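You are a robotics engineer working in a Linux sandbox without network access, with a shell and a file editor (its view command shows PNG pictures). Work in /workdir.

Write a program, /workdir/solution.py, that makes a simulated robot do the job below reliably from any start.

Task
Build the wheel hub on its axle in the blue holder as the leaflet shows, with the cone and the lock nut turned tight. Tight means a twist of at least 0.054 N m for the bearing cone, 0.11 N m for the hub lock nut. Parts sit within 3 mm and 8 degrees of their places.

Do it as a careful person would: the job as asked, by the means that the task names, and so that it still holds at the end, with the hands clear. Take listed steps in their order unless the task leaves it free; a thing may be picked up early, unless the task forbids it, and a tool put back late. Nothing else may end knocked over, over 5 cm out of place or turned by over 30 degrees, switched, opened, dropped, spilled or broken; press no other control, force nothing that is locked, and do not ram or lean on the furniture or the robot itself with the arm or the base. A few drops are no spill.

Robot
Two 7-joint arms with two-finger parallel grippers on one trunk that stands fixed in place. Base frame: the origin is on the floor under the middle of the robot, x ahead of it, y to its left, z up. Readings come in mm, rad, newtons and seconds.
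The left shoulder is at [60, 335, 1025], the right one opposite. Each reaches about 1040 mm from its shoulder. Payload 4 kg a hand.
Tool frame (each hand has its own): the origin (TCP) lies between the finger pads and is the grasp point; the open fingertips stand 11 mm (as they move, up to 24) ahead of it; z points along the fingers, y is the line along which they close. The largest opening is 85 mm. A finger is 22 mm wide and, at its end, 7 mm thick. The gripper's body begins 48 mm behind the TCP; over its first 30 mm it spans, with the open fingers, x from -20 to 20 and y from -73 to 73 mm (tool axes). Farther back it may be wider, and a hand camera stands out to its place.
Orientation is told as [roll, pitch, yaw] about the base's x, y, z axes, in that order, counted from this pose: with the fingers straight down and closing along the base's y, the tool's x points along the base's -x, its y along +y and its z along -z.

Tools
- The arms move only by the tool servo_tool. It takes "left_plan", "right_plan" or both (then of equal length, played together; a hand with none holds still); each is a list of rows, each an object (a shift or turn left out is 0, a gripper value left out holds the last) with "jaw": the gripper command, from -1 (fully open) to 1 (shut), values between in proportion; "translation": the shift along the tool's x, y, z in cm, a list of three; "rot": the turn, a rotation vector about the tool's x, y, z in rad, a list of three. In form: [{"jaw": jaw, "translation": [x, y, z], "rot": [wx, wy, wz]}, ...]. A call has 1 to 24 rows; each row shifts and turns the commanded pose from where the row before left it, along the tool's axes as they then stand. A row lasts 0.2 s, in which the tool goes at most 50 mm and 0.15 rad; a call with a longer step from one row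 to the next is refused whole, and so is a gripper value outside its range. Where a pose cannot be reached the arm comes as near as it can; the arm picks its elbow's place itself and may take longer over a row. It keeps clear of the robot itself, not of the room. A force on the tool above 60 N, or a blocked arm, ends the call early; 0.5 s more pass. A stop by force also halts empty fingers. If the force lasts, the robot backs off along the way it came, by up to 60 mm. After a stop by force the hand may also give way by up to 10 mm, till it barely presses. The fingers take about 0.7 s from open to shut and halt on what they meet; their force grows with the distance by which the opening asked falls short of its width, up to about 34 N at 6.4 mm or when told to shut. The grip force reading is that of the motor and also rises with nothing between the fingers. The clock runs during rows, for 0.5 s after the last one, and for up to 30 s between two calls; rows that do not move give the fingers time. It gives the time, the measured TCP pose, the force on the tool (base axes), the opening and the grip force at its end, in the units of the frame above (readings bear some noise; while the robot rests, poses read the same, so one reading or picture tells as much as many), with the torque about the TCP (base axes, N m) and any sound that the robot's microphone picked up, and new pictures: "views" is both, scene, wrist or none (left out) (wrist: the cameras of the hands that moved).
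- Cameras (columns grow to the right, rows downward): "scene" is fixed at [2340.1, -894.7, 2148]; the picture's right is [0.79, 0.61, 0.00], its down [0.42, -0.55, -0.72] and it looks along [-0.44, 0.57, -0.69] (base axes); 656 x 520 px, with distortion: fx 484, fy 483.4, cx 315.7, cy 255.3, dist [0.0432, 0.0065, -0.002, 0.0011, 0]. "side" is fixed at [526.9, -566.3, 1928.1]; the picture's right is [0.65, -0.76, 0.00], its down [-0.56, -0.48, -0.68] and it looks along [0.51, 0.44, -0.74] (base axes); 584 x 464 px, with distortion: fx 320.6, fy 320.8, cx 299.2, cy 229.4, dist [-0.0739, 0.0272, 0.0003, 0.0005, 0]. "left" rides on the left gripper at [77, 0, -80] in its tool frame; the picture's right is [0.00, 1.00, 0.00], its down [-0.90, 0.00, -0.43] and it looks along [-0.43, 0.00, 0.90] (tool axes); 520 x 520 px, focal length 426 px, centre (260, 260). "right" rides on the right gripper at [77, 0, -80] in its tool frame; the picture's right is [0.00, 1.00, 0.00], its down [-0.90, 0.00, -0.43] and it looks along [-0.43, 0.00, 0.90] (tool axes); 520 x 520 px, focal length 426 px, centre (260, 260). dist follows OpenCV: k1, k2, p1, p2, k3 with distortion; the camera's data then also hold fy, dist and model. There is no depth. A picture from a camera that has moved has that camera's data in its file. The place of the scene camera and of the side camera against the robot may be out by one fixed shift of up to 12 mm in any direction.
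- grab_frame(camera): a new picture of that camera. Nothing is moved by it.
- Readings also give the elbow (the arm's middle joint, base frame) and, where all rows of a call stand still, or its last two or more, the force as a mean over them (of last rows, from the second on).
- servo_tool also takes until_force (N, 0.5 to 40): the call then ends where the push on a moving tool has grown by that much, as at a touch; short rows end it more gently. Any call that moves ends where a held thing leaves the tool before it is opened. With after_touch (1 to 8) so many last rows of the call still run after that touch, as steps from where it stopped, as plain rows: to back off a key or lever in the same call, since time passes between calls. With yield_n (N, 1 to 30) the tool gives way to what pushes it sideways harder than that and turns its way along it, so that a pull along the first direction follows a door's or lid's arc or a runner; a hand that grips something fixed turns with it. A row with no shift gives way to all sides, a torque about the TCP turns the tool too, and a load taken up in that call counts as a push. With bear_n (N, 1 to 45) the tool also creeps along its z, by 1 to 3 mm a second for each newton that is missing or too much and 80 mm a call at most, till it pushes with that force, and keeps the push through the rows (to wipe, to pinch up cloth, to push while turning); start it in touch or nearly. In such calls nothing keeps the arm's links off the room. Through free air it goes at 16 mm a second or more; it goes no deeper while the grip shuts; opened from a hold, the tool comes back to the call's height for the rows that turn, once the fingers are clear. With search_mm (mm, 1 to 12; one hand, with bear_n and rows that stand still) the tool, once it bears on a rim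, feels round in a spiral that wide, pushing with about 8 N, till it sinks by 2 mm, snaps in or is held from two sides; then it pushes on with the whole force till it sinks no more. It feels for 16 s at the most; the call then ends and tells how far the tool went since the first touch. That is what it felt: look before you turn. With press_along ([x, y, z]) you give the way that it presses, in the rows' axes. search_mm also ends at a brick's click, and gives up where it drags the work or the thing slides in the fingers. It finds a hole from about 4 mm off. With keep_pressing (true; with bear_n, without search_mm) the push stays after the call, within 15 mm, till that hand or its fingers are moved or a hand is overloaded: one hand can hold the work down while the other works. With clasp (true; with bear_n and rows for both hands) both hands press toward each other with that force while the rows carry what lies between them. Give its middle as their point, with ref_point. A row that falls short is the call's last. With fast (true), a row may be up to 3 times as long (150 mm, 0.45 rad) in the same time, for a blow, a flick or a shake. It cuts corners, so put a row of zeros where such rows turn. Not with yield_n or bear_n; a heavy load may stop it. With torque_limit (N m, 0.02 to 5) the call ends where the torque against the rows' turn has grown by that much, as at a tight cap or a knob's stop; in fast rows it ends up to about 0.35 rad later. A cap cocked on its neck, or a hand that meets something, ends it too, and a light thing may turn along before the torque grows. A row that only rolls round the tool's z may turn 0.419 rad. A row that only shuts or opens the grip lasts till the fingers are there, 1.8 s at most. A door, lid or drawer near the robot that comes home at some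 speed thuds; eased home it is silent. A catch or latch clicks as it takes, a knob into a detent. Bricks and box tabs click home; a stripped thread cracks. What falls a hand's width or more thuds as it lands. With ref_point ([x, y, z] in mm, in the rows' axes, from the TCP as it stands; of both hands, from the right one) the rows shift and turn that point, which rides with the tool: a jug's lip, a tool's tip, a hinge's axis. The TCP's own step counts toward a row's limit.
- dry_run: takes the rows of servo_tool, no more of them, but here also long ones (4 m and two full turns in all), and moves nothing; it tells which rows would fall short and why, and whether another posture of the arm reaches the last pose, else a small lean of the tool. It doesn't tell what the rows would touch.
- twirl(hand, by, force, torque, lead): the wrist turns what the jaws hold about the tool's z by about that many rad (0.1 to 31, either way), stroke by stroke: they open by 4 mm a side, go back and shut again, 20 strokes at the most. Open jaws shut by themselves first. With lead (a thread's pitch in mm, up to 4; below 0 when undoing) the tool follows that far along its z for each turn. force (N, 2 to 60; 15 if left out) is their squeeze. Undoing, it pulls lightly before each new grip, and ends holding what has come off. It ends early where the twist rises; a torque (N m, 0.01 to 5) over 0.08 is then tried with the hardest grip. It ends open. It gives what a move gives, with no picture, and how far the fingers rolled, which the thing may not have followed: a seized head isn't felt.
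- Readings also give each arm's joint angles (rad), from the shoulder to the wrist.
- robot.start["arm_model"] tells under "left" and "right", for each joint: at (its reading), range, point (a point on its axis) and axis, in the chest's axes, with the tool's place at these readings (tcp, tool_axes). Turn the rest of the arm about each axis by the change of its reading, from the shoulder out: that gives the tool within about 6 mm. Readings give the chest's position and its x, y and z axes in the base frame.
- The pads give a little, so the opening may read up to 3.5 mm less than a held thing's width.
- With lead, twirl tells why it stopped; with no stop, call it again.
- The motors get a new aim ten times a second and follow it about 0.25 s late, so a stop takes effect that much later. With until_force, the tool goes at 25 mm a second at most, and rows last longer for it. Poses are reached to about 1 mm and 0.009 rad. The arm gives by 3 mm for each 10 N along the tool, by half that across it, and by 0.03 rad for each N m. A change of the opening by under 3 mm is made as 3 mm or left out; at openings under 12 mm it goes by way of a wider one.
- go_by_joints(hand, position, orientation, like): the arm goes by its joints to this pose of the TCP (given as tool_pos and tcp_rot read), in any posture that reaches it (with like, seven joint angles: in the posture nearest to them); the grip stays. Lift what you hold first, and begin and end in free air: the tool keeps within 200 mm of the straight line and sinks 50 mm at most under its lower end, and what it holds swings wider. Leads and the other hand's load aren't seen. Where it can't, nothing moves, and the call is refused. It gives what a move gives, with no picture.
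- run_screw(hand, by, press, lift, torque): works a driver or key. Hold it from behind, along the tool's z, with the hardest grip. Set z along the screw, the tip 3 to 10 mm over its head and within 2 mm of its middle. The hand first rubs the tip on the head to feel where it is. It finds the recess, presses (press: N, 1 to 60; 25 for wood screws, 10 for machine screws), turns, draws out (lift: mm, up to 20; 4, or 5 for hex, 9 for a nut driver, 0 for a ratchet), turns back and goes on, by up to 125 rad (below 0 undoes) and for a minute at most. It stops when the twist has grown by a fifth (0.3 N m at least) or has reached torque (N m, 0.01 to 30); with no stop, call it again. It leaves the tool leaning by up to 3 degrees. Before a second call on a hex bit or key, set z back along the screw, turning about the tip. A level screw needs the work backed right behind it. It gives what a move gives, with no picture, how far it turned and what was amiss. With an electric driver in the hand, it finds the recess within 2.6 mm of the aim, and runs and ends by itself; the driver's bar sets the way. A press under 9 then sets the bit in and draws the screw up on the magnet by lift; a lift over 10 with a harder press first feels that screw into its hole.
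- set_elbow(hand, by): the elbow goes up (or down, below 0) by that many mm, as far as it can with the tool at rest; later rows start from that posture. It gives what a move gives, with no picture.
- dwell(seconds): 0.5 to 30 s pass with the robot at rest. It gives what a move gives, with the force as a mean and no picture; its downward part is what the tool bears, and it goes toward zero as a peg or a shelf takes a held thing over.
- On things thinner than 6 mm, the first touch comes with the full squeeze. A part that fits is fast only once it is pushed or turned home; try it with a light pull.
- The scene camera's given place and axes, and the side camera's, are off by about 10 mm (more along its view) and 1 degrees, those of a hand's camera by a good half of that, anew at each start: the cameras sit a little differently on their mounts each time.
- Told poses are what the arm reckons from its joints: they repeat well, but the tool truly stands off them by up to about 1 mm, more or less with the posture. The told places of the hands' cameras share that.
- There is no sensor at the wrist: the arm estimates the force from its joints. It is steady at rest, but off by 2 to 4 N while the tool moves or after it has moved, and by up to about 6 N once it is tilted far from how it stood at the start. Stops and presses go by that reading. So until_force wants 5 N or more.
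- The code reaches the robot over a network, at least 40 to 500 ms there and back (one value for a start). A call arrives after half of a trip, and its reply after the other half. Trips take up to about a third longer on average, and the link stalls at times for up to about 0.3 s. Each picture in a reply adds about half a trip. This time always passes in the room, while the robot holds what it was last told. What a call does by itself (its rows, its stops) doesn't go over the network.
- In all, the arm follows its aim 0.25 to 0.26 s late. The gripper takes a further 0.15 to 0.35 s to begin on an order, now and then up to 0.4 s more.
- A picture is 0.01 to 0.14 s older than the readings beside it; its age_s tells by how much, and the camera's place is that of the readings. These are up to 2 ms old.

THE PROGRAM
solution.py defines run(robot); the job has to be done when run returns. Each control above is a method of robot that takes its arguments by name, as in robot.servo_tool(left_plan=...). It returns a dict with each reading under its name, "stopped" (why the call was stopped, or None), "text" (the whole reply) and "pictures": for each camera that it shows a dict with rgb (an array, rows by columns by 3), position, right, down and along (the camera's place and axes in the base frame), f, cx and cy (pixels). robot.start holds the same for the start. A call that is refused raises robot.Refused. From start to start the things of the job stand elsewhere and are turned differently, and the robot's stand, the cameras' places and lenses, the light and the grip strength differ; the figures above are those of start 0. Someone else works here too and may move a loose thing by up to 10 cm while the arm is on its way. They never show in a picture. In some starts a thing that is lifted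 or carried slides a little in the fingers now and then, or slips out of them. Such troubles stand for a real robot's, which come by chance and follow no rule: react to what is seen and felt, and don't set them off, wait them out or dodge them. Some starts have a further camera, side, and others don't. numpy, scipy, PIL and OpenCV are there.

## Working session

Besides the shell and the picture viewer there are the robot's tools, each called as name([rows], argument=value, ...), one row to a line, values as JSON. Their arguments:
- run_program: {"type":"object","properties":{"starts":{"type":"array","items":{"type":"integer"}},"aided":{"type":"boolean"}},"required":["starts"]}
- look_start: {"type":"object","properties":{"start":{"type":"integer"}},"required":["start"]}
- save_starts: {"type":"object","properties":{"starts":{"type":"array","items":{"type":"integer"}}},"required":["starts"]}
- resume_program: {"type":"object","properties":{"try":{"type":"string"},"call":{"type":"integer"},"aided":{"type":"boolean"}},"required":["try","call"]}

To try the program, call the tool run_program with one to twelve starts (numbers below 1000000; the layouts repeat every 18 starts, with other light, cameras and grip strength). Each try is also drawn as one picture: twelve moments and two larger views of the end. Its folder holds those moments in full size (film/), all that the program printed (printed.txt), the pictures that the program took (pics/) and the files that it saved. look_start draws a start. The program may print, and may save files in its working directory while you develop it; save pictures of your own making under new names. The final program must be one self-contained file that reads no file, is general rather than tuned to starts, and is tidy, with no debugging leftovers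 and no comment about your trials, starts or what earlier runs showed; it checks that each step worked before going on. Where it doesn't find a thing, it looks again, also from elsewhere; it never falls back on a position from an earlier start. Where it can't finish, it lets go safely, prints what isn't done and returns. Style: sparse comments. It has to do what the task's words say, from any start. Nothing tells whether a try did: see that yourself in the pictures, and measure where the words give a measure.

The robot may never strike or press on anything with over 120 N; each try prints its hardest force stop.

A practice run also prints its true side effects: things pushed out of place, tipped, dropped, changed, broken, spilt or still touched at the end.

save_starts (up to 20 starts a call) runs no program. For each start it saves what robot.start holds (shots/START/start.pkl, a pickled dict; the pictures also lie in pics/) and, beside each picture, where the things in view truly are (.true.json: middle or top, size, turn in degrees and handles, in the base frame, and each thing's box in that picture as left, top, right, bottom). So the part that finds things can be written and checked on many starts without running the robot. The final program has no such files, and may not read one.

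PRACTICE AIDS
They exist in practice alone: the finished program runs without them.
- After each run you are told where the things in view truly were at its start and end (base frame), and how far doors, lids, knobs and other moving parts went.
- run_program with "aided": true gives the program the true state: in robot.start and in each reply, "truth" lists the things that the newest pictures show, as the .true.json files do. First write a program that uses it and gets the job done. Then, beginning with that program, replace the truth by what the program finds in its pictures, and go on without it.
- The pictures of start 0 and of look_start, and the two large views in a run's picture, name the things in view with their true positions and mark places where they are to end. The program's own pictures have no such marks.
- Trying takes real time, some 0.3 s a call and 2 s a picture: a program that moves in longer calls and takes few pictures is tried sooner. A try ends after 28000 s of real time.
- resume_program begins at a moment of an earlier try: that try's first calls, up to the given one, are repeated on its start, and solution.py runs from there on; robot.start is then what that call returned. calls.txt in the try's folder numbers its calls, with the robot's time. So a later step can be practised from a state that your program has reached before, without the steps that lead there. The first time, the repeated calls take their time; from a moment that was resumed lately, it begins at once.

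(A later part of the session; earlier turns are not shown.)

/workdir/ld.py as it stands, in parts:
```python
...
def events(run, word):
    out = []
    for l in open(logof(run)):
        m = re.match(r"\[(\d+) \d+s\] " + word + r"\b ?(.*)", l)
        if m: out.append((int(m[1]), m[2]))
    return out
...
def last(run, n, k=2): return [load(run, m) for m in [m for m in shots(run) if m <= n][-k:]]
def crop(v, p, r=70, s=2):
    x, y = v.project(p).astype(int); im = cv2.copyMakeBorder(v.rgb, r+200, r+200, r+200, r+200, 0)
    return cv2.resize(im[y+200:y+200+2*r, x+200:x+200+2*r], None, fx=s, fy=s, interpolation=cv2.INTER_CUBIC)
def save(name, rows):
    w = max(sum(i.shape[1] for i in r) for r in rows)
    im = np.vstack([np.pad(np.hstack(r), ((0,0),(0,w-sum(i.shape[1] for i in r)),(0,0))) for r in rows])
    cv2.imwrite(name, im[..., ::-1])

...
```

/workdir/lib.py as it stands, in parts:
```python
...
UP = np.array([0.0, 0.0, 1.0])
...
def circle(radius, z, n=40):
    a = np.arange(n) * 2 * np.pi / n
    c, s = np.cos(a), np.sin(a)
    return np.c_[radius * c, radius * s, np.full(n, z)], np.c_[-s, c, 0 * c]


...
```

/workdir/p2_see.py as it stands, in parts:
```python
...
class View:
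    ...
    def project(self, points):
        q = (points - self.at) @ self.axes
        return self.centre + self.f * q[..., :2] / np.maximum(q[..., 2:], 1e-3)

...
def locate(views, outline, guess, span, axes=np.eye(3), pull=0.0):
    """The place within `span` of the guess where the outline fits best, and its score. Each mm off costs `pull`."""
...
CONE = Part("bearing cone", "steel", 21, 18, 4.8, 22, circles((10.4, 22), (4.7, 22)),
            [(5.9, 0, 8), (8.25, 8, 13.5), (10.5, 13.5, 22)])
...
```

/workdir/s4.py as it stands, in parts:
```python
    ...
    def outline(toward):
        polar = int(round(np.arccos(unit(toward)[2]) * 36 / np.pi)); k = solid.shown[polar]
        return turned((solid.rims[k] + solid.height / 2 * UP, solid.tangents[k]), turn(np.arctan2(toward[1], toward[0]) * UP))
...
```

```bash
cd /workdir; for s in 5016 5075; do echo == $s; sed -n '/close bearing cone/,/close brass/p' runs/040_start$s/log.txt | grep -v "cand" | sed 's/  */ /g' | cut -c1-150; done; echo == 5085;  sed -n '/seen hub shell/,/close bearing/p' runs/040_start5085/log.txt | sed 's/  */ /g' | cut -c1-150; cat > t20.py <<'EOF'
from ld import *
rows=[]
for s in (5016,5075,5073):
    run=f"runs/040_start{s}"; n,t=events(run,"seen bearing cone")[0]; vs=last(run,n,2); base=vs[0].d["base"]; row=[]
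    for v in vs:
        im=crop(v,base+121*UP,70,3); x,y=v.project(base+121*UP).astype(int); row.append(im.copy())
        for z,c in ((99,(0,255,0)),(107.5,(255,0,0))):
            for p in v.project(CONE.outline[0]+base+z*UP): cv2.circle(im,(int((p[0]-x+70.5)*3),int((p[1]-y+70.5)*3)),1,c,-1)
        row.append(im)
    rows.append(row)
    print(s,[round(locate(vs,CONE.outline,base+z*UP,[3,3,0])[1],2) for z in range(93,113)])
save("v/a.png",rows)
EOF
python3 t20.py
```

```text
== 5016
[233 410s] close bearing cone [773.42 28.83 761.8 ] True
[233 410s] grip 11.757 -9.982 1.114 0.9 [-0.07 -0.13 0.99] 18 [-4. 0. 18.43]
[236 418s] down [ 0.01 0.46 -0.62] None
[237 420s] took 20.9
[241 427s] T bearing cone [624.0, 74.0, 953.0] 136.0 8 [940.0, 967.0]
[241 427s] hold bearing cone 0.404 -0.12 [ 0.76 -0.23 0.21] 20.9
[243 432s] lower [ 0.22 -0.5 -0.64] 135.363 False
[244 434s] lower [0.68 0.33 0.66] 111.663 False
[245 436s] lower [ 1.56 0.61 12.68] 109.176 True
[246 441s] wiggle [ 1.51 0.37 108.78] None
[251 449s] T dust ring [662.0, 78.0, 883.0] -50.0 4 [880.0, 887.0]
[251 449s] T bearing cone [665.0, 80.0, 896.0] 137.0 3 [884.0, 908.0]
[253 452s] change 0.949
[253 452s] tip [ 0.9 -0.35 144.25] 0.527
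[253 452s] seen bearing cone [ 0.02 -0.36 8.3 ] 0.38
[258 491s] twirl [-0.53 1.6 -1.18] 0.003 31.5 None 6.283
[264 529s] twirl [ 0.77 1.2 -1.28] -0.006 31.5 None 6.283
[270 568s] twirl [-0.13 0.5 -0.58] 0.001 31.9 None 6.283
[275 605s] twirl [ 0.67 1.6 -1.18] 0.003 31.9 None 6.283
[277 646s] twirl [ 0.87 0.5 -1.38] 0.052 31.9 the twist at the wrist rose to the torque asked for 6.126
[279 660s] twirl [0.57 0.2 0.02] -0.353 31.9 the twist at the wrist rose to the torque asked for 0.349
[283 665s] T dust ring [665.0, 80.0, 883.0] -64.0 1 [880.0, 886.0]
[283 665s] T ball cage [665.0, 80.0, 876.0] -75.0 0 [873.0, 880.0]
[283 665s] T hub shell [664.0, 79.0, 850.0] -94.0 0 [816.0, 883.0]
[283 665s] T ball cage [665.0, 80.0, 823.0] -61.0 0 [820.0, 827.0]
[283 665s] T dust ring [665.0, 80.0, 816.0] -65.0 0 [814.0, 819.0]
[283 665s] T bearing cone [665.0, 80.0, 883.0] 153.0 0 [872.0, 894.0]
[285 668s] tip [ 1.35 0.35 145.65] 0.574
[285 668s] seen bearing cone [ 0.54 -0.14 -0.75] 0.415
[292 679s] lies brass spacer 2.091 [ 573.25 -176.33 771.18] [-0.02 0.07 1. ]
[292 679s] close brass spacer [ 572.95 -175.83 770.66] True
== 5075
[208 393s] close bearing cone [ 760.93 -112.69 760.57] True
[208 393s] grip 0.0 -9.919 0.0 0.47 [0. 0. 1.] 18 [-3. -0. 18.43]
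[211 400s] down [ 0.75 -0.66 -0.16] None
[212 402s] took 20.8
[215 408s] T bearing cone [629.0, 94.0, 954.0] -123.0 1 [943.0, 966.0]
[215 408s] hold bearing cone 0.532 0.0 [-0.46 -0.18 -0.05] 20.8
[221 420s] lower [ 0.12 0.56 -0.24] 135.758 False
[222 422s] lower [-0.1 -0.71 0.06] 111.058 False
[223 425s] lower [ 0.99 0.3 11.7 ] 108.196 True
[224 430s] wiggle [ 1.31 -0.67 108.08] None
[229 438s] T dust ring [665.0, 77.0, 883.0] -45.0 3 [880.0, 887.0]
[229 438s] T ball cage [665.0, 78.0, 876.0] -98.0 2 [872.0, 880.0]
[229 438s] T ball cage [666.0, 79.0, 823.0] -53.0 2 [819.0, 827.0]
[229 438s] T bearing cone [666.0, 80.0, 896.0] -125.0 3 [884.0, 908.0]
[231 440s] change 0.9
[231 440s] tip [ 1.35 -0.5 143.6 ] 0.47
[231 440s] seen bearing cone [-0.01 -0.36 8.5 ] 0.417
[239 486s] twirl [ 0.84 -0.98 -0.4 ] -0.004 31.2 None 6.283
[245 525s] twirl [-1.06 0.52 -1.3 ] -0.003 31.5 None 6.283
[251 564s] twirl [-0.56 0.22 -1.6 ] -0.009 31.5 None 6.283
[257 604s] twirl [-0.36 0.82 -1. ] -0.019 31.5 None 6.283
[263 642s] twirl [-0.06 1.02 -1. ] -0.011 31.5 None 6.283
[267 672s] twirl [0.14 0.82 0. ] -0.145 32.0 the twist at the wrist rose to the torque asked for 3.089
[273 691s] twirl [0.74 0.62 1.1 ] -0.276 31.5 the twist at the wrist rose to the torque asked for 0.052
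[277 697s] T dust ring [666.0, 80.0, 883.0] -60.0 1 [880.0, 886.0]
[277 697s] T ball cage [666.0, 79.0, 876.0] -103.0 1 [872.0, 880.0]
[277 697s] T hub shell [666.0, 79.0, 850.0] 30.0 1 [816.0, 883.0]
[277 697s] T ball cage [666.0, 80.0, 823.0] -58.0 1 [819.0, 827.0]
[277 697s] T bearing cone [666.0, 80.0, 883.0] 58.0 0 [872.0, 894.0]
[279 700s] tip [ 0.85 0.3 143.95] 0.559
[279 700s] seen bearing cone [ 0.57 -0.14 -1.1 ] 0.435
[284 708s] close brass spacer [ 559.1 -155.56 770.07] True
== 5085
[142 269s] seen hub shell [-1.34 -0.35 0.2 ] 0.457
[147 277s] cand ball cage [767.98 -67.31 767.93] 0.482 0.393 2
[147 277s] close ball cage [767.98 -67.31 771.63] True
[147 277s] grip 0.0 -3.419 0.0 0.47 [0. 0. 1.] 3.5 [-3. 0. 18.03]
[153 288s] down [-0.21 0.2 -0.17] None
[154 290s] took 27.1
[158 297s] T ball cage [627.0, 95.0, 945.0] -99.0 0 [942.0, 949.0]
[158 297s] hold ball cage 0.487 0.0 [ 0.5 -0.21 -0.9 ] 27.1
[164 308s] lower [ 0.74 -0.61 -0.91] 135.087 False
[165 309s] lower [-0.01 0.56 0.09] 122.587 False
[166 312s] lower [-0.02 0.44 2.4 ] 110.4 False
[171 320s] T ball cage [662.0, 78.0, 876.0] -96.0 2 [872.0, 880.0]
[171 320s] T hub shell [663.0, 79.0, 850.0] 51.0 2 [816.0, 884.0]
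[173 323s] change 0.457
[173 323s] tip [ 0. 0. 144.45] 0.475
[173 323s] seen ball cage [-2.4 -2.05 4.6 ] 0.379
[178 331s] cand dust ring [ 705.58 -101.67 767.43] 0.727 0.727 2
[178 331s] close dust ring [ 705.43 -101.52 770.63] True
[178 331s] grip 0.262 -2.419 -0.131 0.47 [0. 0. 1.] 2.5 [-3. -0. 17.8]
[180 336s] SHORT [ 0.9 0.15 -4.46] 0.008 -0.004 [ 0.48 1.04 -0.18 1.05 0.12 0.59 0.1 ]
[187 345s] lies dust ring 2.073 [ 706.23 -101.21 771.09] [-0.06 -0. 1. ]
[187 345s] close dust ring [ 706.08 -101.21 770.63] True
[187 345s] grip 1.309 -2.419 0.654 0.47 [0. 0. 1.] 2.5 [-3. -0. 17.8]
[194 358s] down [ 0.29 -0.56 0.24] None
[195 359s] took 31.7
[198 365s] T dust ring [627.0, 94.0, 949.0] -133.0 0 [946.0, 951.0]
[198 365s] hold dust ring 0.685 0.0 [ 0.69 -1.05 -0.3 ] 31.2
[201 372s] lower [-0.47 0.01 -0.07] 135.931 False
[202 374s] lower [ 0.13 -0.29 0.13] 123.631 False
[203 377s] lower [-0.54 1.16 -1.17] 107.831 False
[208 385s] T dust ring [664.0, 81.0, 816.0] 172.0 0 [814.0, 819.0]
[208 385s] T dust ring [662.0, 78.0, 883.0] -135.0 6 [878.0, 888.0]
[210 387s] change 1.106
[210 387s] tip [ 0. 0. 144.3] 0.568
[210 387s] seen dust ring [-2.05 -1.55 0.35] 0.654
[217 398s] lies bearing cone 1.671 [576.44 -32.28 760.91] [-0.09 0.05 0.99]
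[217 398s] close bearing cone [575.59 -31.93 761.13] True
5016 [np.float64(0.27), np.float64(0.26), np.float64(0.25), np.float64(0.24), np.float64(0.24), np.float64(0.25), np.float64(0.27), np.float64(0.28), np.float64(0.28), np.float64(0.28), np.float64(0.3), np.float64(0.32), np.float64(0.36), np.float64(0.37), np.float64(0.38), np.float64(0.38), np.float64(0.36), np.float64(0.35), np.float64(0.31), np.float64(0.31)]
5075 [np.float64(0.25), np.float64(0.25), np.float64(0.25), np.float64(0.24), np.float64(0.24), np.float64(0.23), np.float64(0.25), np.float64(0.27), np.float64(0.28), np.float64(0.28), np.float64(0.29), np.float64(0.33), np.float64(0.37), np.float64(0.4), np.float64(0.41), np.float64(0.41), np.float64(0.41), np.float64(0.4), np.float64(0.36), np.float64(0.31)]
5073 [np.float64(0.29), np.float64(0.28), np.float64(0.28), np.float64(0.3), np.float64(0.31), np.float64(0.33), np.float64(0.35), np.float64(0.39), np.float64(0.43), np.float64(0.44), np.float64(0.43), np.float64(0.43), np.float64(0.41), np.float64(0.41), np.float64(0.38), np.float64(0.35), np.float64(0.34), np.float64(0.33), np.float64(0.32), np.float64(0.33)]
```

View /workdir/v/a.png

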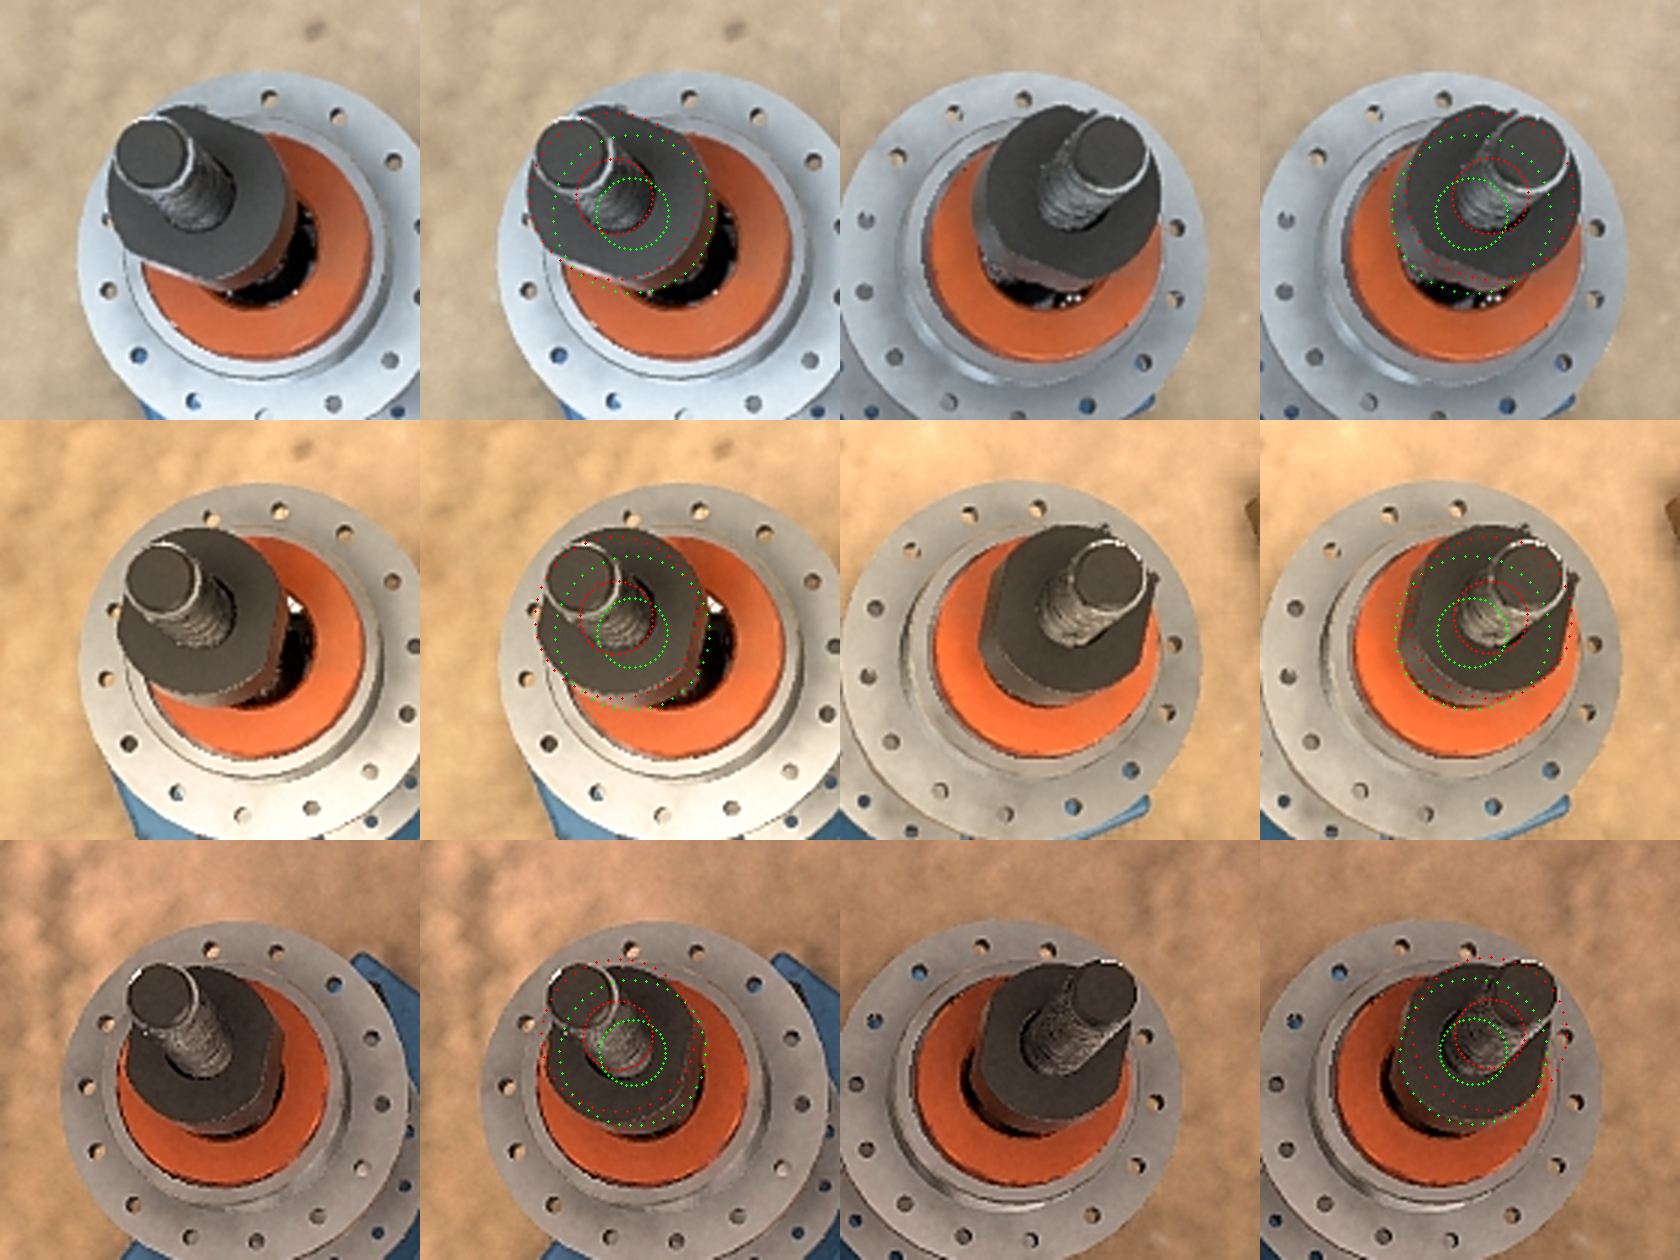

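```bash
cd /workdir && ls && wc -l p*.py && cat ed.py && cat rel.py && cat mk.sh
```

```text
cal.py
core.py
cs.py
data
dev.py
e1.py
e2.py
e3.py
e4.py
e5.py
ed.py
ld.py
lib.py
mg.py
mk.sh
mounts.pkl
off.py
oj.py
old
p1_geo.py
p2_see.py
p3_arm.py
p4_job.py
pics
rel.py
runs
s1.py
s2.py
s3.py
s4.py
s5.py
s6.py
s7.py
s8.py
see.py
sheet.py
shots
sm.sh
solution.py
start0
t1.py
t10.py
t11.py
t12.py
t13.py
t14.py
t15.py
t16.py
t17.py
t18.py
t19.py
t2.py
t20.py
t3.py
t4.py
t5.py
t6.py
t7.py
t8.py
t9.py
traits.npy
tt.py
v
x_axle.py
x_drop.py
x_drop2.py
x_flip.py
x_tmp.py
  107 p1_geo.py
  369 p2_see.py
  130 p3_arm.py
  714 p4_job.py
 1320 total
def sub(f, a, b, n=1):
    s = open(f).read()
    assert s.count(a) == n, (f, a, s.count(a))
    open(f, "w").write(s.replace(a, b))
P1, P2, P3, P4 = "p1_geo.py", "p2_see.py", "p3_arm.py", "p4_job.py"
# builds the release file: lib.py without the debug statements
import ast, sys
src = "".join(open(f).read() for f in ("p1_geo.py", "p2_see.py", "p3_arm.py", "p4_job.py"))
drop = set()
for n in ast.walk(ast.parse(src)):
    if isinstance(n, ast.Expr) and isinstance(n.value, ast.Call) and getattr(n.value.func, "id", "") == "debug":
        drop |= set(range(n.lineno, n.end_lineno + 1))
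out = "".join(l for i, l in enumerate(src.splitlines(True), 1) if i not in drop)
assert "debug" not in out
compile(out, "solution.py", "exec")
open(sys.argv[1] if len(sys.argv) > 1 else "solution.py", "w").write(out)
print(len(out.splitlines()), "lines; longest", max(map(len, out.splitlines())))
#!/bin/sh
cd /workdir && cat p1_geo.py p2_see.py p3_arm.py p4_job.py > lib.py && cat lib.py dev.py $1 > solution.py && python3 -c "import solution"
```

```bash
cd /workdir && cat p4_job.py
```

```text
# The job

# Each step: the part, the height of its foot over the axle's lower end once it is on, the height at which
# the fingers let it go, and how much too high it may then show.
STEPS = [(AXLE, 0, 0, 2.5), (RING, 37, 37, 3), (CAGE, 42.5, 47, 6), (SHELL, 39.7, 39.7, 3), (CAGE, 96, 110.5, 15),
         (RING, 103, 111.5, 15), (CONE, 99, 99, 9), (SPACER, 117, 122.5, 4), (NUT, 128, 128, 4)]
# The turns that bring a part home at 1 mm a turn, the twist that is asked for, and the least that will do.
THREADS = {CONE: (4, 0.14, 0.085), NUT: (6, 0.18, 0.13)}
# Tilts of the hand, and what it costs to hold a part upright at each: for the holder, for a place far down
# the axle, or for one near its tip. Above 100 the part has to be put down and taken anew.
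STEEP = [-0.85, -0.7, 0, 0.25, LEAN, 0.6], [150, 50, 0, 15, 30, 150]
DEEP = [-3.2, -0.5, -0.25, 0, 0.25, LEAN, 0.65, 1.6, 1.8, 3.2], [400, 100, 70, 40, 45, 0, 20, 60, 100, 400]
SHALLOW = [-3.2, -0.5, -0.25, 0, LEAN, 0.65, 1.6, 1.8, 3.2], [400, 70, 25, 10, 0, 4, 50, 100, 400]
PICKING_TILTS = -0.5, -0.25, 0, 0.25, LEAN, 0.65, 0.9

Grasp = namedtuple("Grasp", "cost pos yaw tilt axis grip clash")


class Unfinished(Exception):
    pass


class Slipped(Exception):
    pass


class Item:
    """A loose part: where its middle is, and which way its axis points."""

    def __init__(self, part, middle, axis=UP):
        self.part, self.middle, self.axis = part, middle, axis

    def cylinders(self):
        part, rise = self.part, self.part.radius * np.hypot(*self.axis[:2])
        steps = np.linspace(-0.5, 0.5, int(part.height / 10) + 2)[:, None] * part.height
        return [(x, y, part.radius, z + rise) for x, y, z in self.middle + steps * self.axis]


def standing(part, foot):
    return Item(part, foot + part.height / 2 * UP)


def slab(middle, length, width, heading):
    points = grid([length / 2 - 5, width / 2 - 5, 0], 5)
    points[:, :2] *= [length / 2 - 5, width / 2 - 5] / np.maximum(points[:, :2].max(0), 1)
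    return [(x, y, 5, z) for x, y, z in middle + points @ turn(heading * UP).T]


class Job:
    def __init__(self, robot):
        self.robot, self.arm, self.camera = robot, Arm(robot, "left"), Camera()
        self.bench, self.todo, self.held = 750.0, list(STEPS), None
        self.fixed, self.boards, self.pegs, self.stack, self.loose = [], [], [], [], []
        # Once a part has been missed or dropped, parts are no longer taken to stand upright.
        self.upset = False

    # Getting about

    def obstacles(self, without=None):
        pegs = [peg for peg in self.pegs if not without or apart(np.array(peg[:3]), without.middle) > 3]
        return self.fixed + self.boards + pegs + [c for item in self.loose if item is not without for c in item.cylinders()]

    def relief(self, margin, without=None):
        return Relief(self.obstacles(without) + self.stack, self.bench, margin)

    def riding(self):
        """Points on the hand and on what it holds, in the tool's axes."""
        points = hand_points(self.arm.opening)
        if not self.held:
            return points
        return np.vstack([points, self.foot + (self.held.around + self.held.height / 2 * UP) @ self.part_axes.T])

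    def easy_yaw(self, point, goal, tilt, about, extra=lambda yaw: 0, step=0.25):
        """A yaw near `about` at which a point of the tool is at the goal with little strain and room round the hand."""
        relief, points = Relief(self.obstacles(), self.bench, 15), hand_points(self.arm.opening)

        def cost(yaw):
            axes = attitude(yaw, tilt)
            pos = goal - axes @ point
            return strain(pos, yaw, tilt) + 3 * abs(yaw - about) + 2 * max(0, relief.depth(pos + points @ axes.T))

        yaws = [yaw for yaw in about + step * np.arange(-24, 25) if abs(yaw - outward(goal)) < 2.4]
        return min(yaws, key=lambda yaw: cost(yaw) + extra(yaw))

    def check_hold(self):
        if self.held and (self.arm.opening < 3 or "left the tool" in (self.arm.stopped or "")):
            raise Slipped

    def travel(self, pos, yaw, tilt):
        """Goes to the pose, rising over what stands in the way."""
        if not self.arm.wound_up():
            arrived = self.pass_over(pos, yaw, tilt)
            if self.arm.stopped or np.linalg.norm(self.arm.pos - pos) < 40 or strain(pos, yaw, tilt) > 50:
                return arrived
        self.unwind()
        return self.pass_over(pos, yaw, tilt)

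    def pass_over(self, pos, yaw, tilt):
        arm, relief, points = self.arm, self.relief(16), self.riding()
        n = int(max(apart(pos, arm.aim) / 10, abs(yaw - arm.yaw) / 0.07, abs(tilt - arm.tilt) / 0.07)) + 2
        path, yaws, tilts = (np.linspace(a, b, n) for a, b in ((arm.aim, pos), (arm.yaw, yaw), (arm.tilt, tilt)))
        reach = np.array([np.linalg.norm(wrist_at(*pose)) for pose in zip(path, yaws, tilts)])
        path += 1.2 * np.maximum(reach - max(705, reach[0], reach[-1]), 0)[:, None] * heading_vector(outward(pos))
        need = [p[2] + relief.depth(p + points @ attitude(y, t).T) + 14 for p, y, t in zip(path, yaws, tilts)]
        steps = np.abs(np.arange(n) - np.arange(n)[:, None])
        path[:, 2] = np.maximum(path[:, 2], (need - 12 * np.maximum(steps - 2, 0)).max(1))
        poses = [(path[i], yaws[i], tilts[i]) for i in sorted({*range(0, n, 2), n - 1})] + [(pos, yaw, tilt)]
        if path[0, 2] > arm.aim[2] + 10:
            arm.follow(poses[:1], 25)
            self.check_hold()
        arrived = arm.follow(poses[1:])
        self.check_hold()
        return arrived

    def unwind(self):
        """Brings the arm's joints back from near their ends, high over the bench."""
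        pos = SHOULDER + 560 * heading_vector(outward(self.holder) - np.pi - 0.2) + 60 * UP
        debug("UNWIND", np.array(self.arm.joints))
        self.arm.move([*self.arm.aim[:2], max(self.arm.aim[2], pos[2])], step=25)
        self.pass_over(pos, self.arm.yaw, self.arm.tilt)
        self.arm.unwind(pos)
        self.check_hold()

    def picture(self):
        return View(self.robot.grab_frame(camera="left")["pictures"]["left"], self.camera, self.arm.opening)

    def look(self, eye, yaw, tilt):
        """A picture with the camera at `eye`, or as little above it as is safe."""
        axes = attitude(yaw, tilt)
        pos = eye - axes @ CAMERA_AT
        pos[2] += max(0, self.relief(16).depth(pos + self.riding() @ axes.T) + 14)
        self.travel(pos, yaw, tilt)
        return self.picture()

    def inspect(self, target, yaw, tilt, distance=170, shifts=((40, 45), (40, -45))):
        """Close pictures of a point, with the camera shifted back and to the side."""
        axes = attitude(yaw, tilt)
        eye = target - axes @ CAMERA_AXES[:, 2] * distance
        return [self.look(eye + turn(yaw * UP) @ [back * tilt / LEAN, side, 0], yaw, tilt) for back, side in shifts]

    # Finding things

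    def overview(self, across=0):
        self.arm.grip(85)
        self.above = []
        for along in (270, 110, -50, -210):
            eye = self.holder + turn(self.heading * UP) @ [along, across, 410 - 0.4 * abs(across)]
            self.above.append(self.look(eye, outward(eye), LEAN))

    def find_holder(self):
        """Sees roughly where the holder is; gives the pictures."""
        arm = self.arm
        views = [View(self.robot.start["pictures"]["left"], self.camera, arm.opening)]
        arm.move([*arm.aim[:2], max(arm.aim[2], 1055)])
        for angle in (-0.4, 0.4, 1.0, -0.9):
            if spot_holder(views, self.bench):
                break
            pos = SHOULDER + 600 * heading_vector(angle) + 35 * UP
            arm.move(pos, outward(pos), LEAN)
            views.append(self.picture())
        if not spot_holder(views, self.bench):
            raise Unfinished("the blue holder is not in sight")
        middle, _ = spot_holder(views, self.bench)
        pos = SHOULDER + min(610, apart(middle, SHOULDER)) * heading_vector(outward(middle) - np.pi) + 30 * UP
        for spin in np.array([2.2, 1.1, 0]) * np.sign(arm.yaw - outward(arm.aim)):
            arm.move(pos, outward(pos) + spin, 0)
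            views.append(self.picture())
        self.holder, heading = spot_holder(views, self.bench)
        left = outward(self.holder) - np.pi / 2
        self.heading = left + wrap(heading - left, np.pi)
        return views

    def map_bench(self):
        views = self.find_holder()
        self.overview()
        views += self.above
        self.camera.bench_colour = bench_colour(self.above)
        self.bench, agreeing = calibrate(views, self.camera, self.bench)
        if agreeing < 100:
            raise Unfinished("the hand's camera could not be calibrated")
        self.holder, _ = spot_holder(views, self.bench)
        for span in (14, 2):
            self.holder, fit = locate(self.above[1:], HOLDER, self.holder, [span, span, 0], turn(self.heading * UP))
            self.heading = best_turn(self.above[1:], HOLDER, self.holder, self.heading + np.arange(-0.12, 0.12, 0.01))
        debug("holder", self.holder, fit, np.degrees(self.heading), self.camera.mount, agreeing)
        if fit < 0.2:
            raise Unfinished("the holder's jaws were not made out")
        self.leaflet = find_leaflet(views, self.bench, self.heading)
        self.fixed = [(x, y, 9, z + 12) for x, y, z in self.leaflet]
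        self.fixed += slab(self.holder + 10 * UP, 110, 70, self.heading) + [(*self.holder[:2], 19, self.bench + 49)]
        for bolt in itertools.product((-45, 45), (-25, 25), [0]):
            self.fixed.append((*(self.holder + turn(self.heading * UP) @ bolt)[:2], 5.5, self.bench + 13))
        self.take_stock()

    def wanted(self, part):
        return sum(step[0] is part for step in self.todo)

    def known(self, part):
        return [item for item in self.loose if item.part is part]

    def by_holder(self, item):
        """Whether the built hub would shut the item in."""
        return apart(item.middle, self.holder) < 75

    def take_stock(self, mistaken=()):
        """Maps the boards and the parts that stand upright, favouring the places where they were before."""
        self.boards = [c for board in find_boards(self.above, self.holder + 10 * UP) for c in slab(*board)]
        fixed, before, self.loose = Relief(self.fixed, self.bench, 3), self.loose, []
        for part in dict.fromkeys(step[0] for step in self.todo):
            places = [p for p in find_standing(self.above, part, self.holder, 420, self.bench)
                      if fixed.depth(p[None]) < 20 and all(apart(p, wrong) > 15 for wrong in mistaken)]
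            places.sort(key=lambda p: sum(1 - 2 * (i.part is part) for i in before if apart(p, i.middle) < 10))
            self.loose += [standing(part, p) for p in places[:self.wanted(part)]]
        debug("stock", [(i.part.name, i.middle.round().tolist()) for i in self.loose])

    def ground(self, mistaken, without=None):
        """What a lost part may lie on. It is not looked for where other things are known to be."""
        others = [(x, y, r + 3, z + 15) for item in self.loose if item is not without for x, y, r, z in item.cylinders()]
        return Relief(self.fixed + self.boards + self.stack + others
                      + [(x, y, 20, self.bench + 200) for x, y, _ in [*mistaken, *self.leaflet]], self.bench, -2)

    def search(self, part, across, mistaken):
        """Looks over the whole bench for such parts; gives those found, or just one that has fallen over."""
        self.upset = True
        self.overview(across)
        if not across:
            self.take_stock(mistaken)
        if len(self.known(part)) < self.wanted(part):
            score, middle, axis = find_anyhow(self.above, part, self.holder, 420, self.ground(mistaken))
            debug("search", part.name, score, middle, axis)
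            if score > 0.6:
                self.loose.append(Item(part, middle, axis))
                return self.loose[-1:]
        return self.known(part)

    def free_spot(self):
        """A place on the bare bench, in easy reach and with room round it."""
        spots, things = self.holder + grid([240, 240, 0], 15), np.array(self.obstacles() + self.stack)
        bare = sum(weight * np.max([v.share("bare", spots, grid([size, size, 0], size / 5)) for v in self.above], 0)
                   for size, weight in ((35, 400), (70, 100)))
        room = [(apart(spot, things[:, :3]) - things[:, 2] - 0.3 * (things[:, 3] - self.bench)).min() for spot in spots]
        reach = [strain(spot + 50 * UP, outward(spot), 0.0) for spot in spots]
        return spots[np.argmax(bare + 2 * np.minimum(room, 100) - reach - 0.05 * apart(spots, self.holder))]

    def close_look(self, item, yaw, tilt, mistaken):
        """Measures the item from near by; gives the pictures, or None if it is not there."""
        part = item.part
        self.arm.grip(max(60, part.width + 24))
        if self.upset:
            distance = 160 + 1.5 * max(part.radius, part.height / 2)
            for _ in range(2):
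                guess, yaw = item.middle, self.easy_yaw(CAMERA_AT, item.middle + distance * UP, LEAN, yaw)
                views = self.inspect(guess, yaw, LEAN, distance, ((40, 50), (40, -50), (-40, 0)))
                score, middle, axis = find_anyhow(views, part, guess, 25 + part.height / 2, self.ground(mistaken, item))
                debug("lies", part.name, score, middle, axis)
                item.middle, item.axis = middle, -axis if part.reversible and axis[2] < 0 else axis
                if apart(middle, guess) < 25 or score < 0.75 * LEAST_LIKENESS[part]:
                    break
            if score < LEAST_LIKENESS[part]:
                return None
            foot = middle - part.height / 2 * UP
            if item.axis[2] < 0.99 or np.abs(self.bench + LEVELS - foot[2]).min() > 3:
                return views
        else:
            target = item.middle + (37 if part is AXLE else part.face[0, 2] - part.height / 2) * UP
            views = self.inspect(target, yaw, tilt, 200 if part is AXLE else 160 + 1.5 * part.radius)
            places = [p for p in find_standing(views, part, item.middle, 40, self.bench) if apart(p, item.middle) < 20]
            if not places:
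                return None
            foot = places[0]
        foot[2] = self.bench + LEVELS[np.abs(self.bench + LEVELS - foot[2]).argmin()]
        item.middle, item.axis = locate(views, part.outline, foot, [2.5, 2.5, 0])[0] + part.height / 2 * UP, UP
        return views

    def measure_holder(self):
        self.arm.grip(60)
        views = self.inspect(self.holder + 44 * UP, outward(self.holder), 0.0)
        self.holder, fit = locate(views, HOLDER_TOP, self.holder, [3, 3, 0], turn(self.heading * UP))
        debug("bore", self.holder, fit)
        self.base = self.holder + 27 * UP
        self.tip = self.base + AXLE.height * UP
        self.hub_yaw = self.easy_yaw(np.zeros(3), self.tip, LEAN, outward(self.tip))
        self.view_hub()

    def view_hub(self):
        self.arm.grip(60)
< truncated lines 288-402 >
...s on the axle, or of the axle in the holder."""
        pos = foot + part.grip * UP - attitude(self.hub_yaw, tilt) @ self.pinches(part, tilt)[0][0]
        return self.take(standing(part, foot), Grasp(0, pos, self.hub_yaw, tilt, UP, part.grip, 0))

    def lift(self, item):
        part, (x, y, z) = item.part, item.middle
        self.loose.remove(item)
        if item.axis is UP and z - part.height / 2 > self.bench + 14:
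            self.pegs += [(x, y, part.hole + 3, self.bench + 18), (x, y, part.hole - 1, self.bench + 24)]
        elif item.axis is UP and z - part.height / 2 > self.bench + 5 and part in (AXLE, CONE):
            self.pegs.append((x, y, 11, self.bench + (27 if part is AXLE else 18)))
        self.raise_held()

    # Handling the held part

    def raise_held(self):
        arm = self.arm
        arm.follow([(arm.aim + rise * UP, arm.yaw, arm.tilt) for rise in (2, 5, 9, 14, 20, 27, 35)])
        self.check_hold()

    def foot_now(self):
        return self.arm.pos + self.arm.axes @ self.foot

    def upright_tilt(self):
        return np.arctan2(self.part_axes[0, 2], -self.part_axes[2, 2])

    def measure_hold(self):
        """Sees how the part really lies in the fingers; tells whether it was made out."""
        part, grip, view = self.held, self.taken.grip, self.picture()
        outline = part.rims_from if part.height > 10 else part.outline
        pinch, step = self.foot + self.part_axes[:, 2] * grip, 0.02 if part is AXLE else 0.04
        fits = []
        for pitch in step * (np.arange(-42, 43) if part is SHELL and self.upset else np.arange(-15, 16)):
            axes = turn([0, pitch, 0]) @ self.part_axes
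            guess = view.tcp + view.tool_axes @ (pinch - axes[:, 2] * grip)
            place, fit = locate([view], outline, guess, [6, 1.2, 6], view.tool_axes @ axes, pull=0.015)
            fits.append((fit - 0.25 * min(abs(pitch), 0.25), fit, place, axes))
        _, fit, place, axes = max(fits, key=lambda f: f[0])
        debug("hold", part.name, fit, np.arcsin(np.cross(self.part_axes[:, 2], axes[:, 2])[1]),
              place - view.tcp - view.tool_axes @ (pinch - axes[:, 2] * grip), self.arm.opening)
        if fit < (0.12 if part in (AXLE, SHELL) else 0.2):
            return False
        self.foot, self.part_axes = view.tool_axes.T @ (place - view.tcp), axes
        return True

    def carry(self, goal, yaw, tilt):
        return self.travel(goal - attitude(yaw, tilt) @ self.foot, yaw, tilt)

    def lower(self, goal, step=1.2, force=8):
        """Lowers the held part's foot to the goal, or till it touches; gives how far it stays above."""
        self.arm.move(self.arm.aim + goal - self.foot_now(), step=step, until_force=force)
        self.check_hold()
        debug("lower", self.foot_now() - goal, self.foot_now()[2] - self.base[2], bool(self.arm.stopped))
        return self.foot_now()[2] - goal[2]

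    def wiggle(self, radius):
        """Circles the held part under a light push, so that it finds its seat."""
        arm = self.arm
        spiral = [radius * t * heading_vector(4 * np.pi * t) for t in np.linspace(0, 1, 20)] + [np.zeros(3)]
        arm.follow([(arm.aim + s, arm.yaw, arm.tilt) for s in spiral], bear_n=6, press_along=(-UP @ arm.aim_axes).tolist())
        arm.resync()
        self.check_hold()
        debug("wiggle", self.foot_now() - self.base, self.arm.stopped)

    def let_go(self):
        width, self.held = self.held.width, None
        self.arm.grip(width + 14)
        self.arm.move(self.arm.aim + 40 * UP, step=15)

    def laying_pose(self, spot, tilt_costs):
        """The pose that sets the held part on the spot as upright as may be, the axle flat, and easy to take."""
        part, axis = self.held, self.part_axes[:, 2]
        middle = self.foot + part.height / 2 * axis
        tilt = np.clip(wrap(self.upright_tilt() + np.pi / 2, np.pi) if part is AXLE else self.upright_tilt(), -0.5, 0.9)

        def taking(yaw):
            laid = attitude(yaw, tilt) @ axis
            return self.plan_grip(Item(part, spot + part.below(laid) * UP, laid), tilt_costs, []).cost

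        yaw = self.easy_yaw(middle, spot + 30 * UP, tilt, outward(spot), taking)
        pos = spot - attitude(yaw, tilt) @ middle
        pos[2] = self.bench - (self.riding() @ attitude(yaw, tilt).T)[:, 2].min()
        return pos, yaw, tilt

    def set_aside(self, tilt_costs=STEEP):
        """Puts the held part on a free place of the bench, or the axle back where it stood."""
        part, self.upset = self.held, True
        if part is AXLE and self.taken.axis[2] == 1:
            pos, yaw, tilt = self.taken[1:4]
            self.travel(pos + 30 * UP, yaw, tilt)
        else:
            spot = self.free_spot()
            for _ in range(2):
                pos, yaw, tilt = self.laying_pose(spot, tilt_costs)
                self.travel(pos + 20 * UP, yaw, tilt)
                self.measure_hold()
        debug("aside", part.name, pos, tilt, self.upright_tilt())
        self.lower(self.foot_now() + (pos[2] - 7 - self.arm.pos[2]) * UP)
        axis = self.arm.axes @ self.part_axes[:, 2]
        item = Item(part, self.foot_now() + part.height / 2 * axis, axis)
        self.let_go()
        self.loose.append(item)

    def after_slip(self):
        """Clears the hand; tells whether the part was lost over the holder."""
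        near = apart(self.foot_now(), self.holder) < 20
        debug("SLIP", self.held.name, self.foot_now(), self.foot_now() - self.base, self.arm.opening)
        self.upset = True
        self.let_go()
        return near

    def axle_yaw(self, tilt):
        """A yaw that lines the axle's nut up with the jaws if its flats are known, and leaves room to turn it."""
        def turning(yaw):
            return sum(strain(self.base + 20 * UP - attitude(y, tilt) @ self.foot, y, tilt) for y in (yaw - 0.5, yaw + 0.5)) / 2

        if self.taken.axis[2] < 1:
            return self.easy_yaw(self.foot, self.base, tilt, self.arm.yaw, turning)
        about = outward(self.base) + wrap(self.taken.yaw + self.heading - self.axle_flats - outward(self.base), np.pi / 3)
        return self.easy_yaw(self.foot, self.base, tilt, about, turning, np.pi / 3)

    def engage(self, release, tilt_costs):
        """Starts the held part on the axle, or the axle in the bore; tries round about where it stands on a rim."""
        arm, part = self.arm, self.held
        mouth, depth = self.base + 15.5 * UP if part is AXLE else self.tip, 14 if part is SHELL else 10
        for shift in [np.zeros(3)] * 2 + [r * heading_vector(a * np.pi / 3) for r in (1.8, 3.2) for a in range(6)]:
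            tilt = self.upright_tilt()
            if np.interp(tilt, *tilt_costs) > 100:
                return False
            yaw = self.axle_yaw(tilt) if part is AXLE else self.easy_yaw(self.foot, self.on_axis(release), tilt, self.hub_yaw)
            self.carry(mouth + 21 * UP + 40 * heading_vector(yaw), yaw, tilt)
            if not self.measure_hold():
                return False
            if abs(self.upright_tilt() - tilt) > 0.3:
                continue
            if not self.carry(mouth + shift + 5 * UP, yaw, self.upright_tilt()):
                return False
            arm.settle(self.foot, mouth + shift + 4 * UP)
            self.check_hold()
            if self.lower(mouth + shift - depth * UP) < depth - 5:
                return True
            arm.move(arm.aim + 8 * UP, step=4)
            self.check_hold()
        return False

    # The steps

    def clear_holder(self):
        if any(map(self.by_holder, self.known(CONE))):
            for _ in range(4):
                try:
                    self.fetch(CONE, STEEP)
                    return self.set_aside()
                except Slipped:
                    self.after_slip()

    def sink_axle(self):
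        """Lowers the axle into the bore, turning it to and fro till its nut goes between the jaws."""
        arm = self.arm
        for yaw in arm.yaw + 0.08 * np.array([2, -2, -4, 4, 6, -6, -7, -5, -3, -1, 1, 3, 5, 7, 0]):
            if self.lower(self.base - 3 * UP) < 5.5:
                break
            arm.move(arm.aim + 3.5 * UP, step=3)
            pos = arm.aim + (arm.aim_axes - attitude(yaw, arm.tilt)) @ self.foot
            arm.move(pos, yaw, torque_limit=0.25 + 0.3 * abs(arm.tilt))
            self.check_hold()
            debug("twist", arm.stopped)
        else:
            self.lower(self.base - 3 * UP)

    def slide_down(self, release):
        """Leads the held part down the axle, as far as the hand has room."""
        arm = self.arm
        if abs(arm.tilt - LEAN) > 0.12:
            release = max(release, (90 if arm.tilt < LEAN else 55) - self.held.grip)
        hand = self.on_axis(release) + (hand_points(arm.opening) - self.foot) @ arm.axes.T
        goal = self.on_axis(release + max(0, Relief(self.obstacles(), self.bench, 4).depth(hand) + 5))
        if 100 < release < 115:
            goal[:2] = self.cup[:2]
        if self.foot_now()[2] > goal[2] + 15:
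            self.lower(self.on_axis(goal[2] - self.base[2] + 12), step=4, force=10)
        if self.lower(goal - 2.5 * UP) > 5.5:
            self.wiggle(1.8)

    def check_hub(self, part, seat, before, sure):
        """Looks whether the part has come onto the axle, or the axle into the holder; gives its place or None."""
        self.stack.append((*self.base[:2], part.width / 2 + 1, self.base[2] + seat + part.height))
        self.view_hub()
        points = self.on_axis(seat) + (np.arange(32, 60, 4)[:, None] * UP if part is AXLE else part.face)
        change = np.median([np.linalg.norm(a.looks(points) - b.looks(points), axis=1) for a, b in zip(before, self.hub_views)])
        debug("change", change)
        if change > (0.15 if sure else 0.25):
            return self.measure_hub(part, seat)
        self.stack.pop()
        return None

    def put_on(self, part, seat, release, slack):
        before, place = self.hub_views, None
        tilt_costs = STEEP if part is AXLE else DEEP if seat + part.grip < 90 else SHALLOW
        for _ in range(8):
            sure = False
            try:
                if place is None:
                    self.fetch(part, tilt_costs)
                    if not self.engage(release, tilt_costs):
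                        self.set_aside(tilt_costs)
                        continue
                if place is None or self.take_again(part, place, 0.0 if part is AXLE else LEAN):
                    self.sink_axle() if part is AXLE else self.slide_down(release)
                    self.let_go()
                    sure = True
            except Slipped:
                if not self.after_slip():
                    continue
            place = self.check_hub(part, seat, before, sure)
            if place is not None and place[2] < self.base[2] + seat + slack and (self.upright or part is not AXLE):
                if part is SHELL:
                    self.cup = place
                return
        raise Unfinished(f"the {part.name} would not go to its place")

    def twirl(self, pos, angle, torque):
        """Turns what stands between the fingers; gives the turns made, and whether the twist stopped them."""
        arm = self.arm
        arm.move(pos, tilt=0.0, step=8)
        arm.settle(np.zeros(3), pos)
        reply = self.robot.twirl(hand="left", by=angle, lead=float(np.sign(angle)), torque=torque)
        arm.note(reply)
        arm.jaw = 1 - 2 * arm.opening / 85
        arm.resync()
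        debug("twirl", arm.pos - pos, arm.yaw - outward(pos), arm.opening, arm.stopped, reply["fingers rolled"])
        return abs(reply["fingers rolled"]) / (2 * np.pi), "twist" in (arm.stopped or "")

    def screw_down(self, part, start):
        """Turns the part home and tight; tells whether its thread has taken."""
        arm, (needed, torque, least) = self.arm, THREADS[part]
        seat = start - needed
        for attempt in range(4):
            pos = self.on_axis(seat + part.height - 5.5) + tip_ahead(part.width) * UP
            arm.grip(part.width + 12)
            self.travel(pos + 35 * UP, outward(pos), 0.0)
            total = stops = 0
            while stops < 2 and total < needed + 2.5:
                turns, stopped = self.twirl(pos, 2 * np.pi, torque)
                total, stops = total + max(turns, 0.2), (stops + 1) * stopped
            arm.move(arm.aim + 40 * UP, step=15)
            self.view_hub()
            place = self.measure_hub(part, seat)
            home = place[2] < self.base[2] + seat + 2.2
            if home and stops == 2:
                return True
            if home and not stops and attempt and part is NUT:
                return False
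            if home:
                torque = max(least, 0.75 * torque)
            elif self.take_again(part, place, 0.0):
                if stops:
                    self.twirl(arm.aim, -2 * np.pi, 0.25)
                else:
                    self.wiggle(2.5)
                self.let_go()
        raise Unfinished(f"the {part.name} did not come tight")

    def turn_nut_over(self):
        """Takes the loose nut off the axle from the side, and lays it down the other way up."""
        item, tilt = standing(NUT, self.on_axis(122)), 1.65
        pinch = np.array([-8.5, 0, tip_ahead(NUT.width) - 5])
        yaw = self.easy_yaw(pinch, item.middle, tilt, self.hub_yaw)
        if not self.take(item, Grasp(0, item.middle - attitude(yaw, tilt) @ pinch, yaw, tilt, UP, NUT.grip, 0)):
            raise Unfinished("the lock nut spins freely and could not be taken off")
        self.stack.pop()
        self.foot, self.part_axes = self.foot + NUT.height * self.part_axes[:, 2], self.part_axes * [-1, 1, -1]
        try:
            self.raise_held()
            self.set_aside(SHALLOW)
        except Slipped:
            self.after_slip()
        self.view_hub()

    def do_step(self, part, seat, release, slack):
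        for _ in range(4):
            self.put_on(part, seat, release, slack)
            if part not in THREADS or self.screw_down(part, seat):
                return
            self.turn_nut_over()
        raise Unfinished("the lock nut does not take on the thread")

    def build(self):
        Arm(self.robot, "right").move([380, -450, 1100])
        self.map_bench()
        self.measure_holder()
        self.clear_holder()
        while self.todo:
            self.do_step(*self.todo[0])
            self.todo.pop(0)

    def withdraw(self):
        try:
            if self.held:
                self.set_aside()
        except Slipped:
            self.after_slip()
        self.arm.move([*self.arm.aim[:2], max(self.arm.aim[2], self.bench + 310)], step=25)


def run(robot):
    job = Job(robot)
    try:
        job.build()
        print("The hub is built, with the cone and the lock nut tight.")
    except (Unfinished, Slipped, robot.Refused) as trouble:
        print(f"Stopped: {trouble}. Not done: {', '.join(step[0].name for step in job.todo)}.")
    job.withdraw()
```

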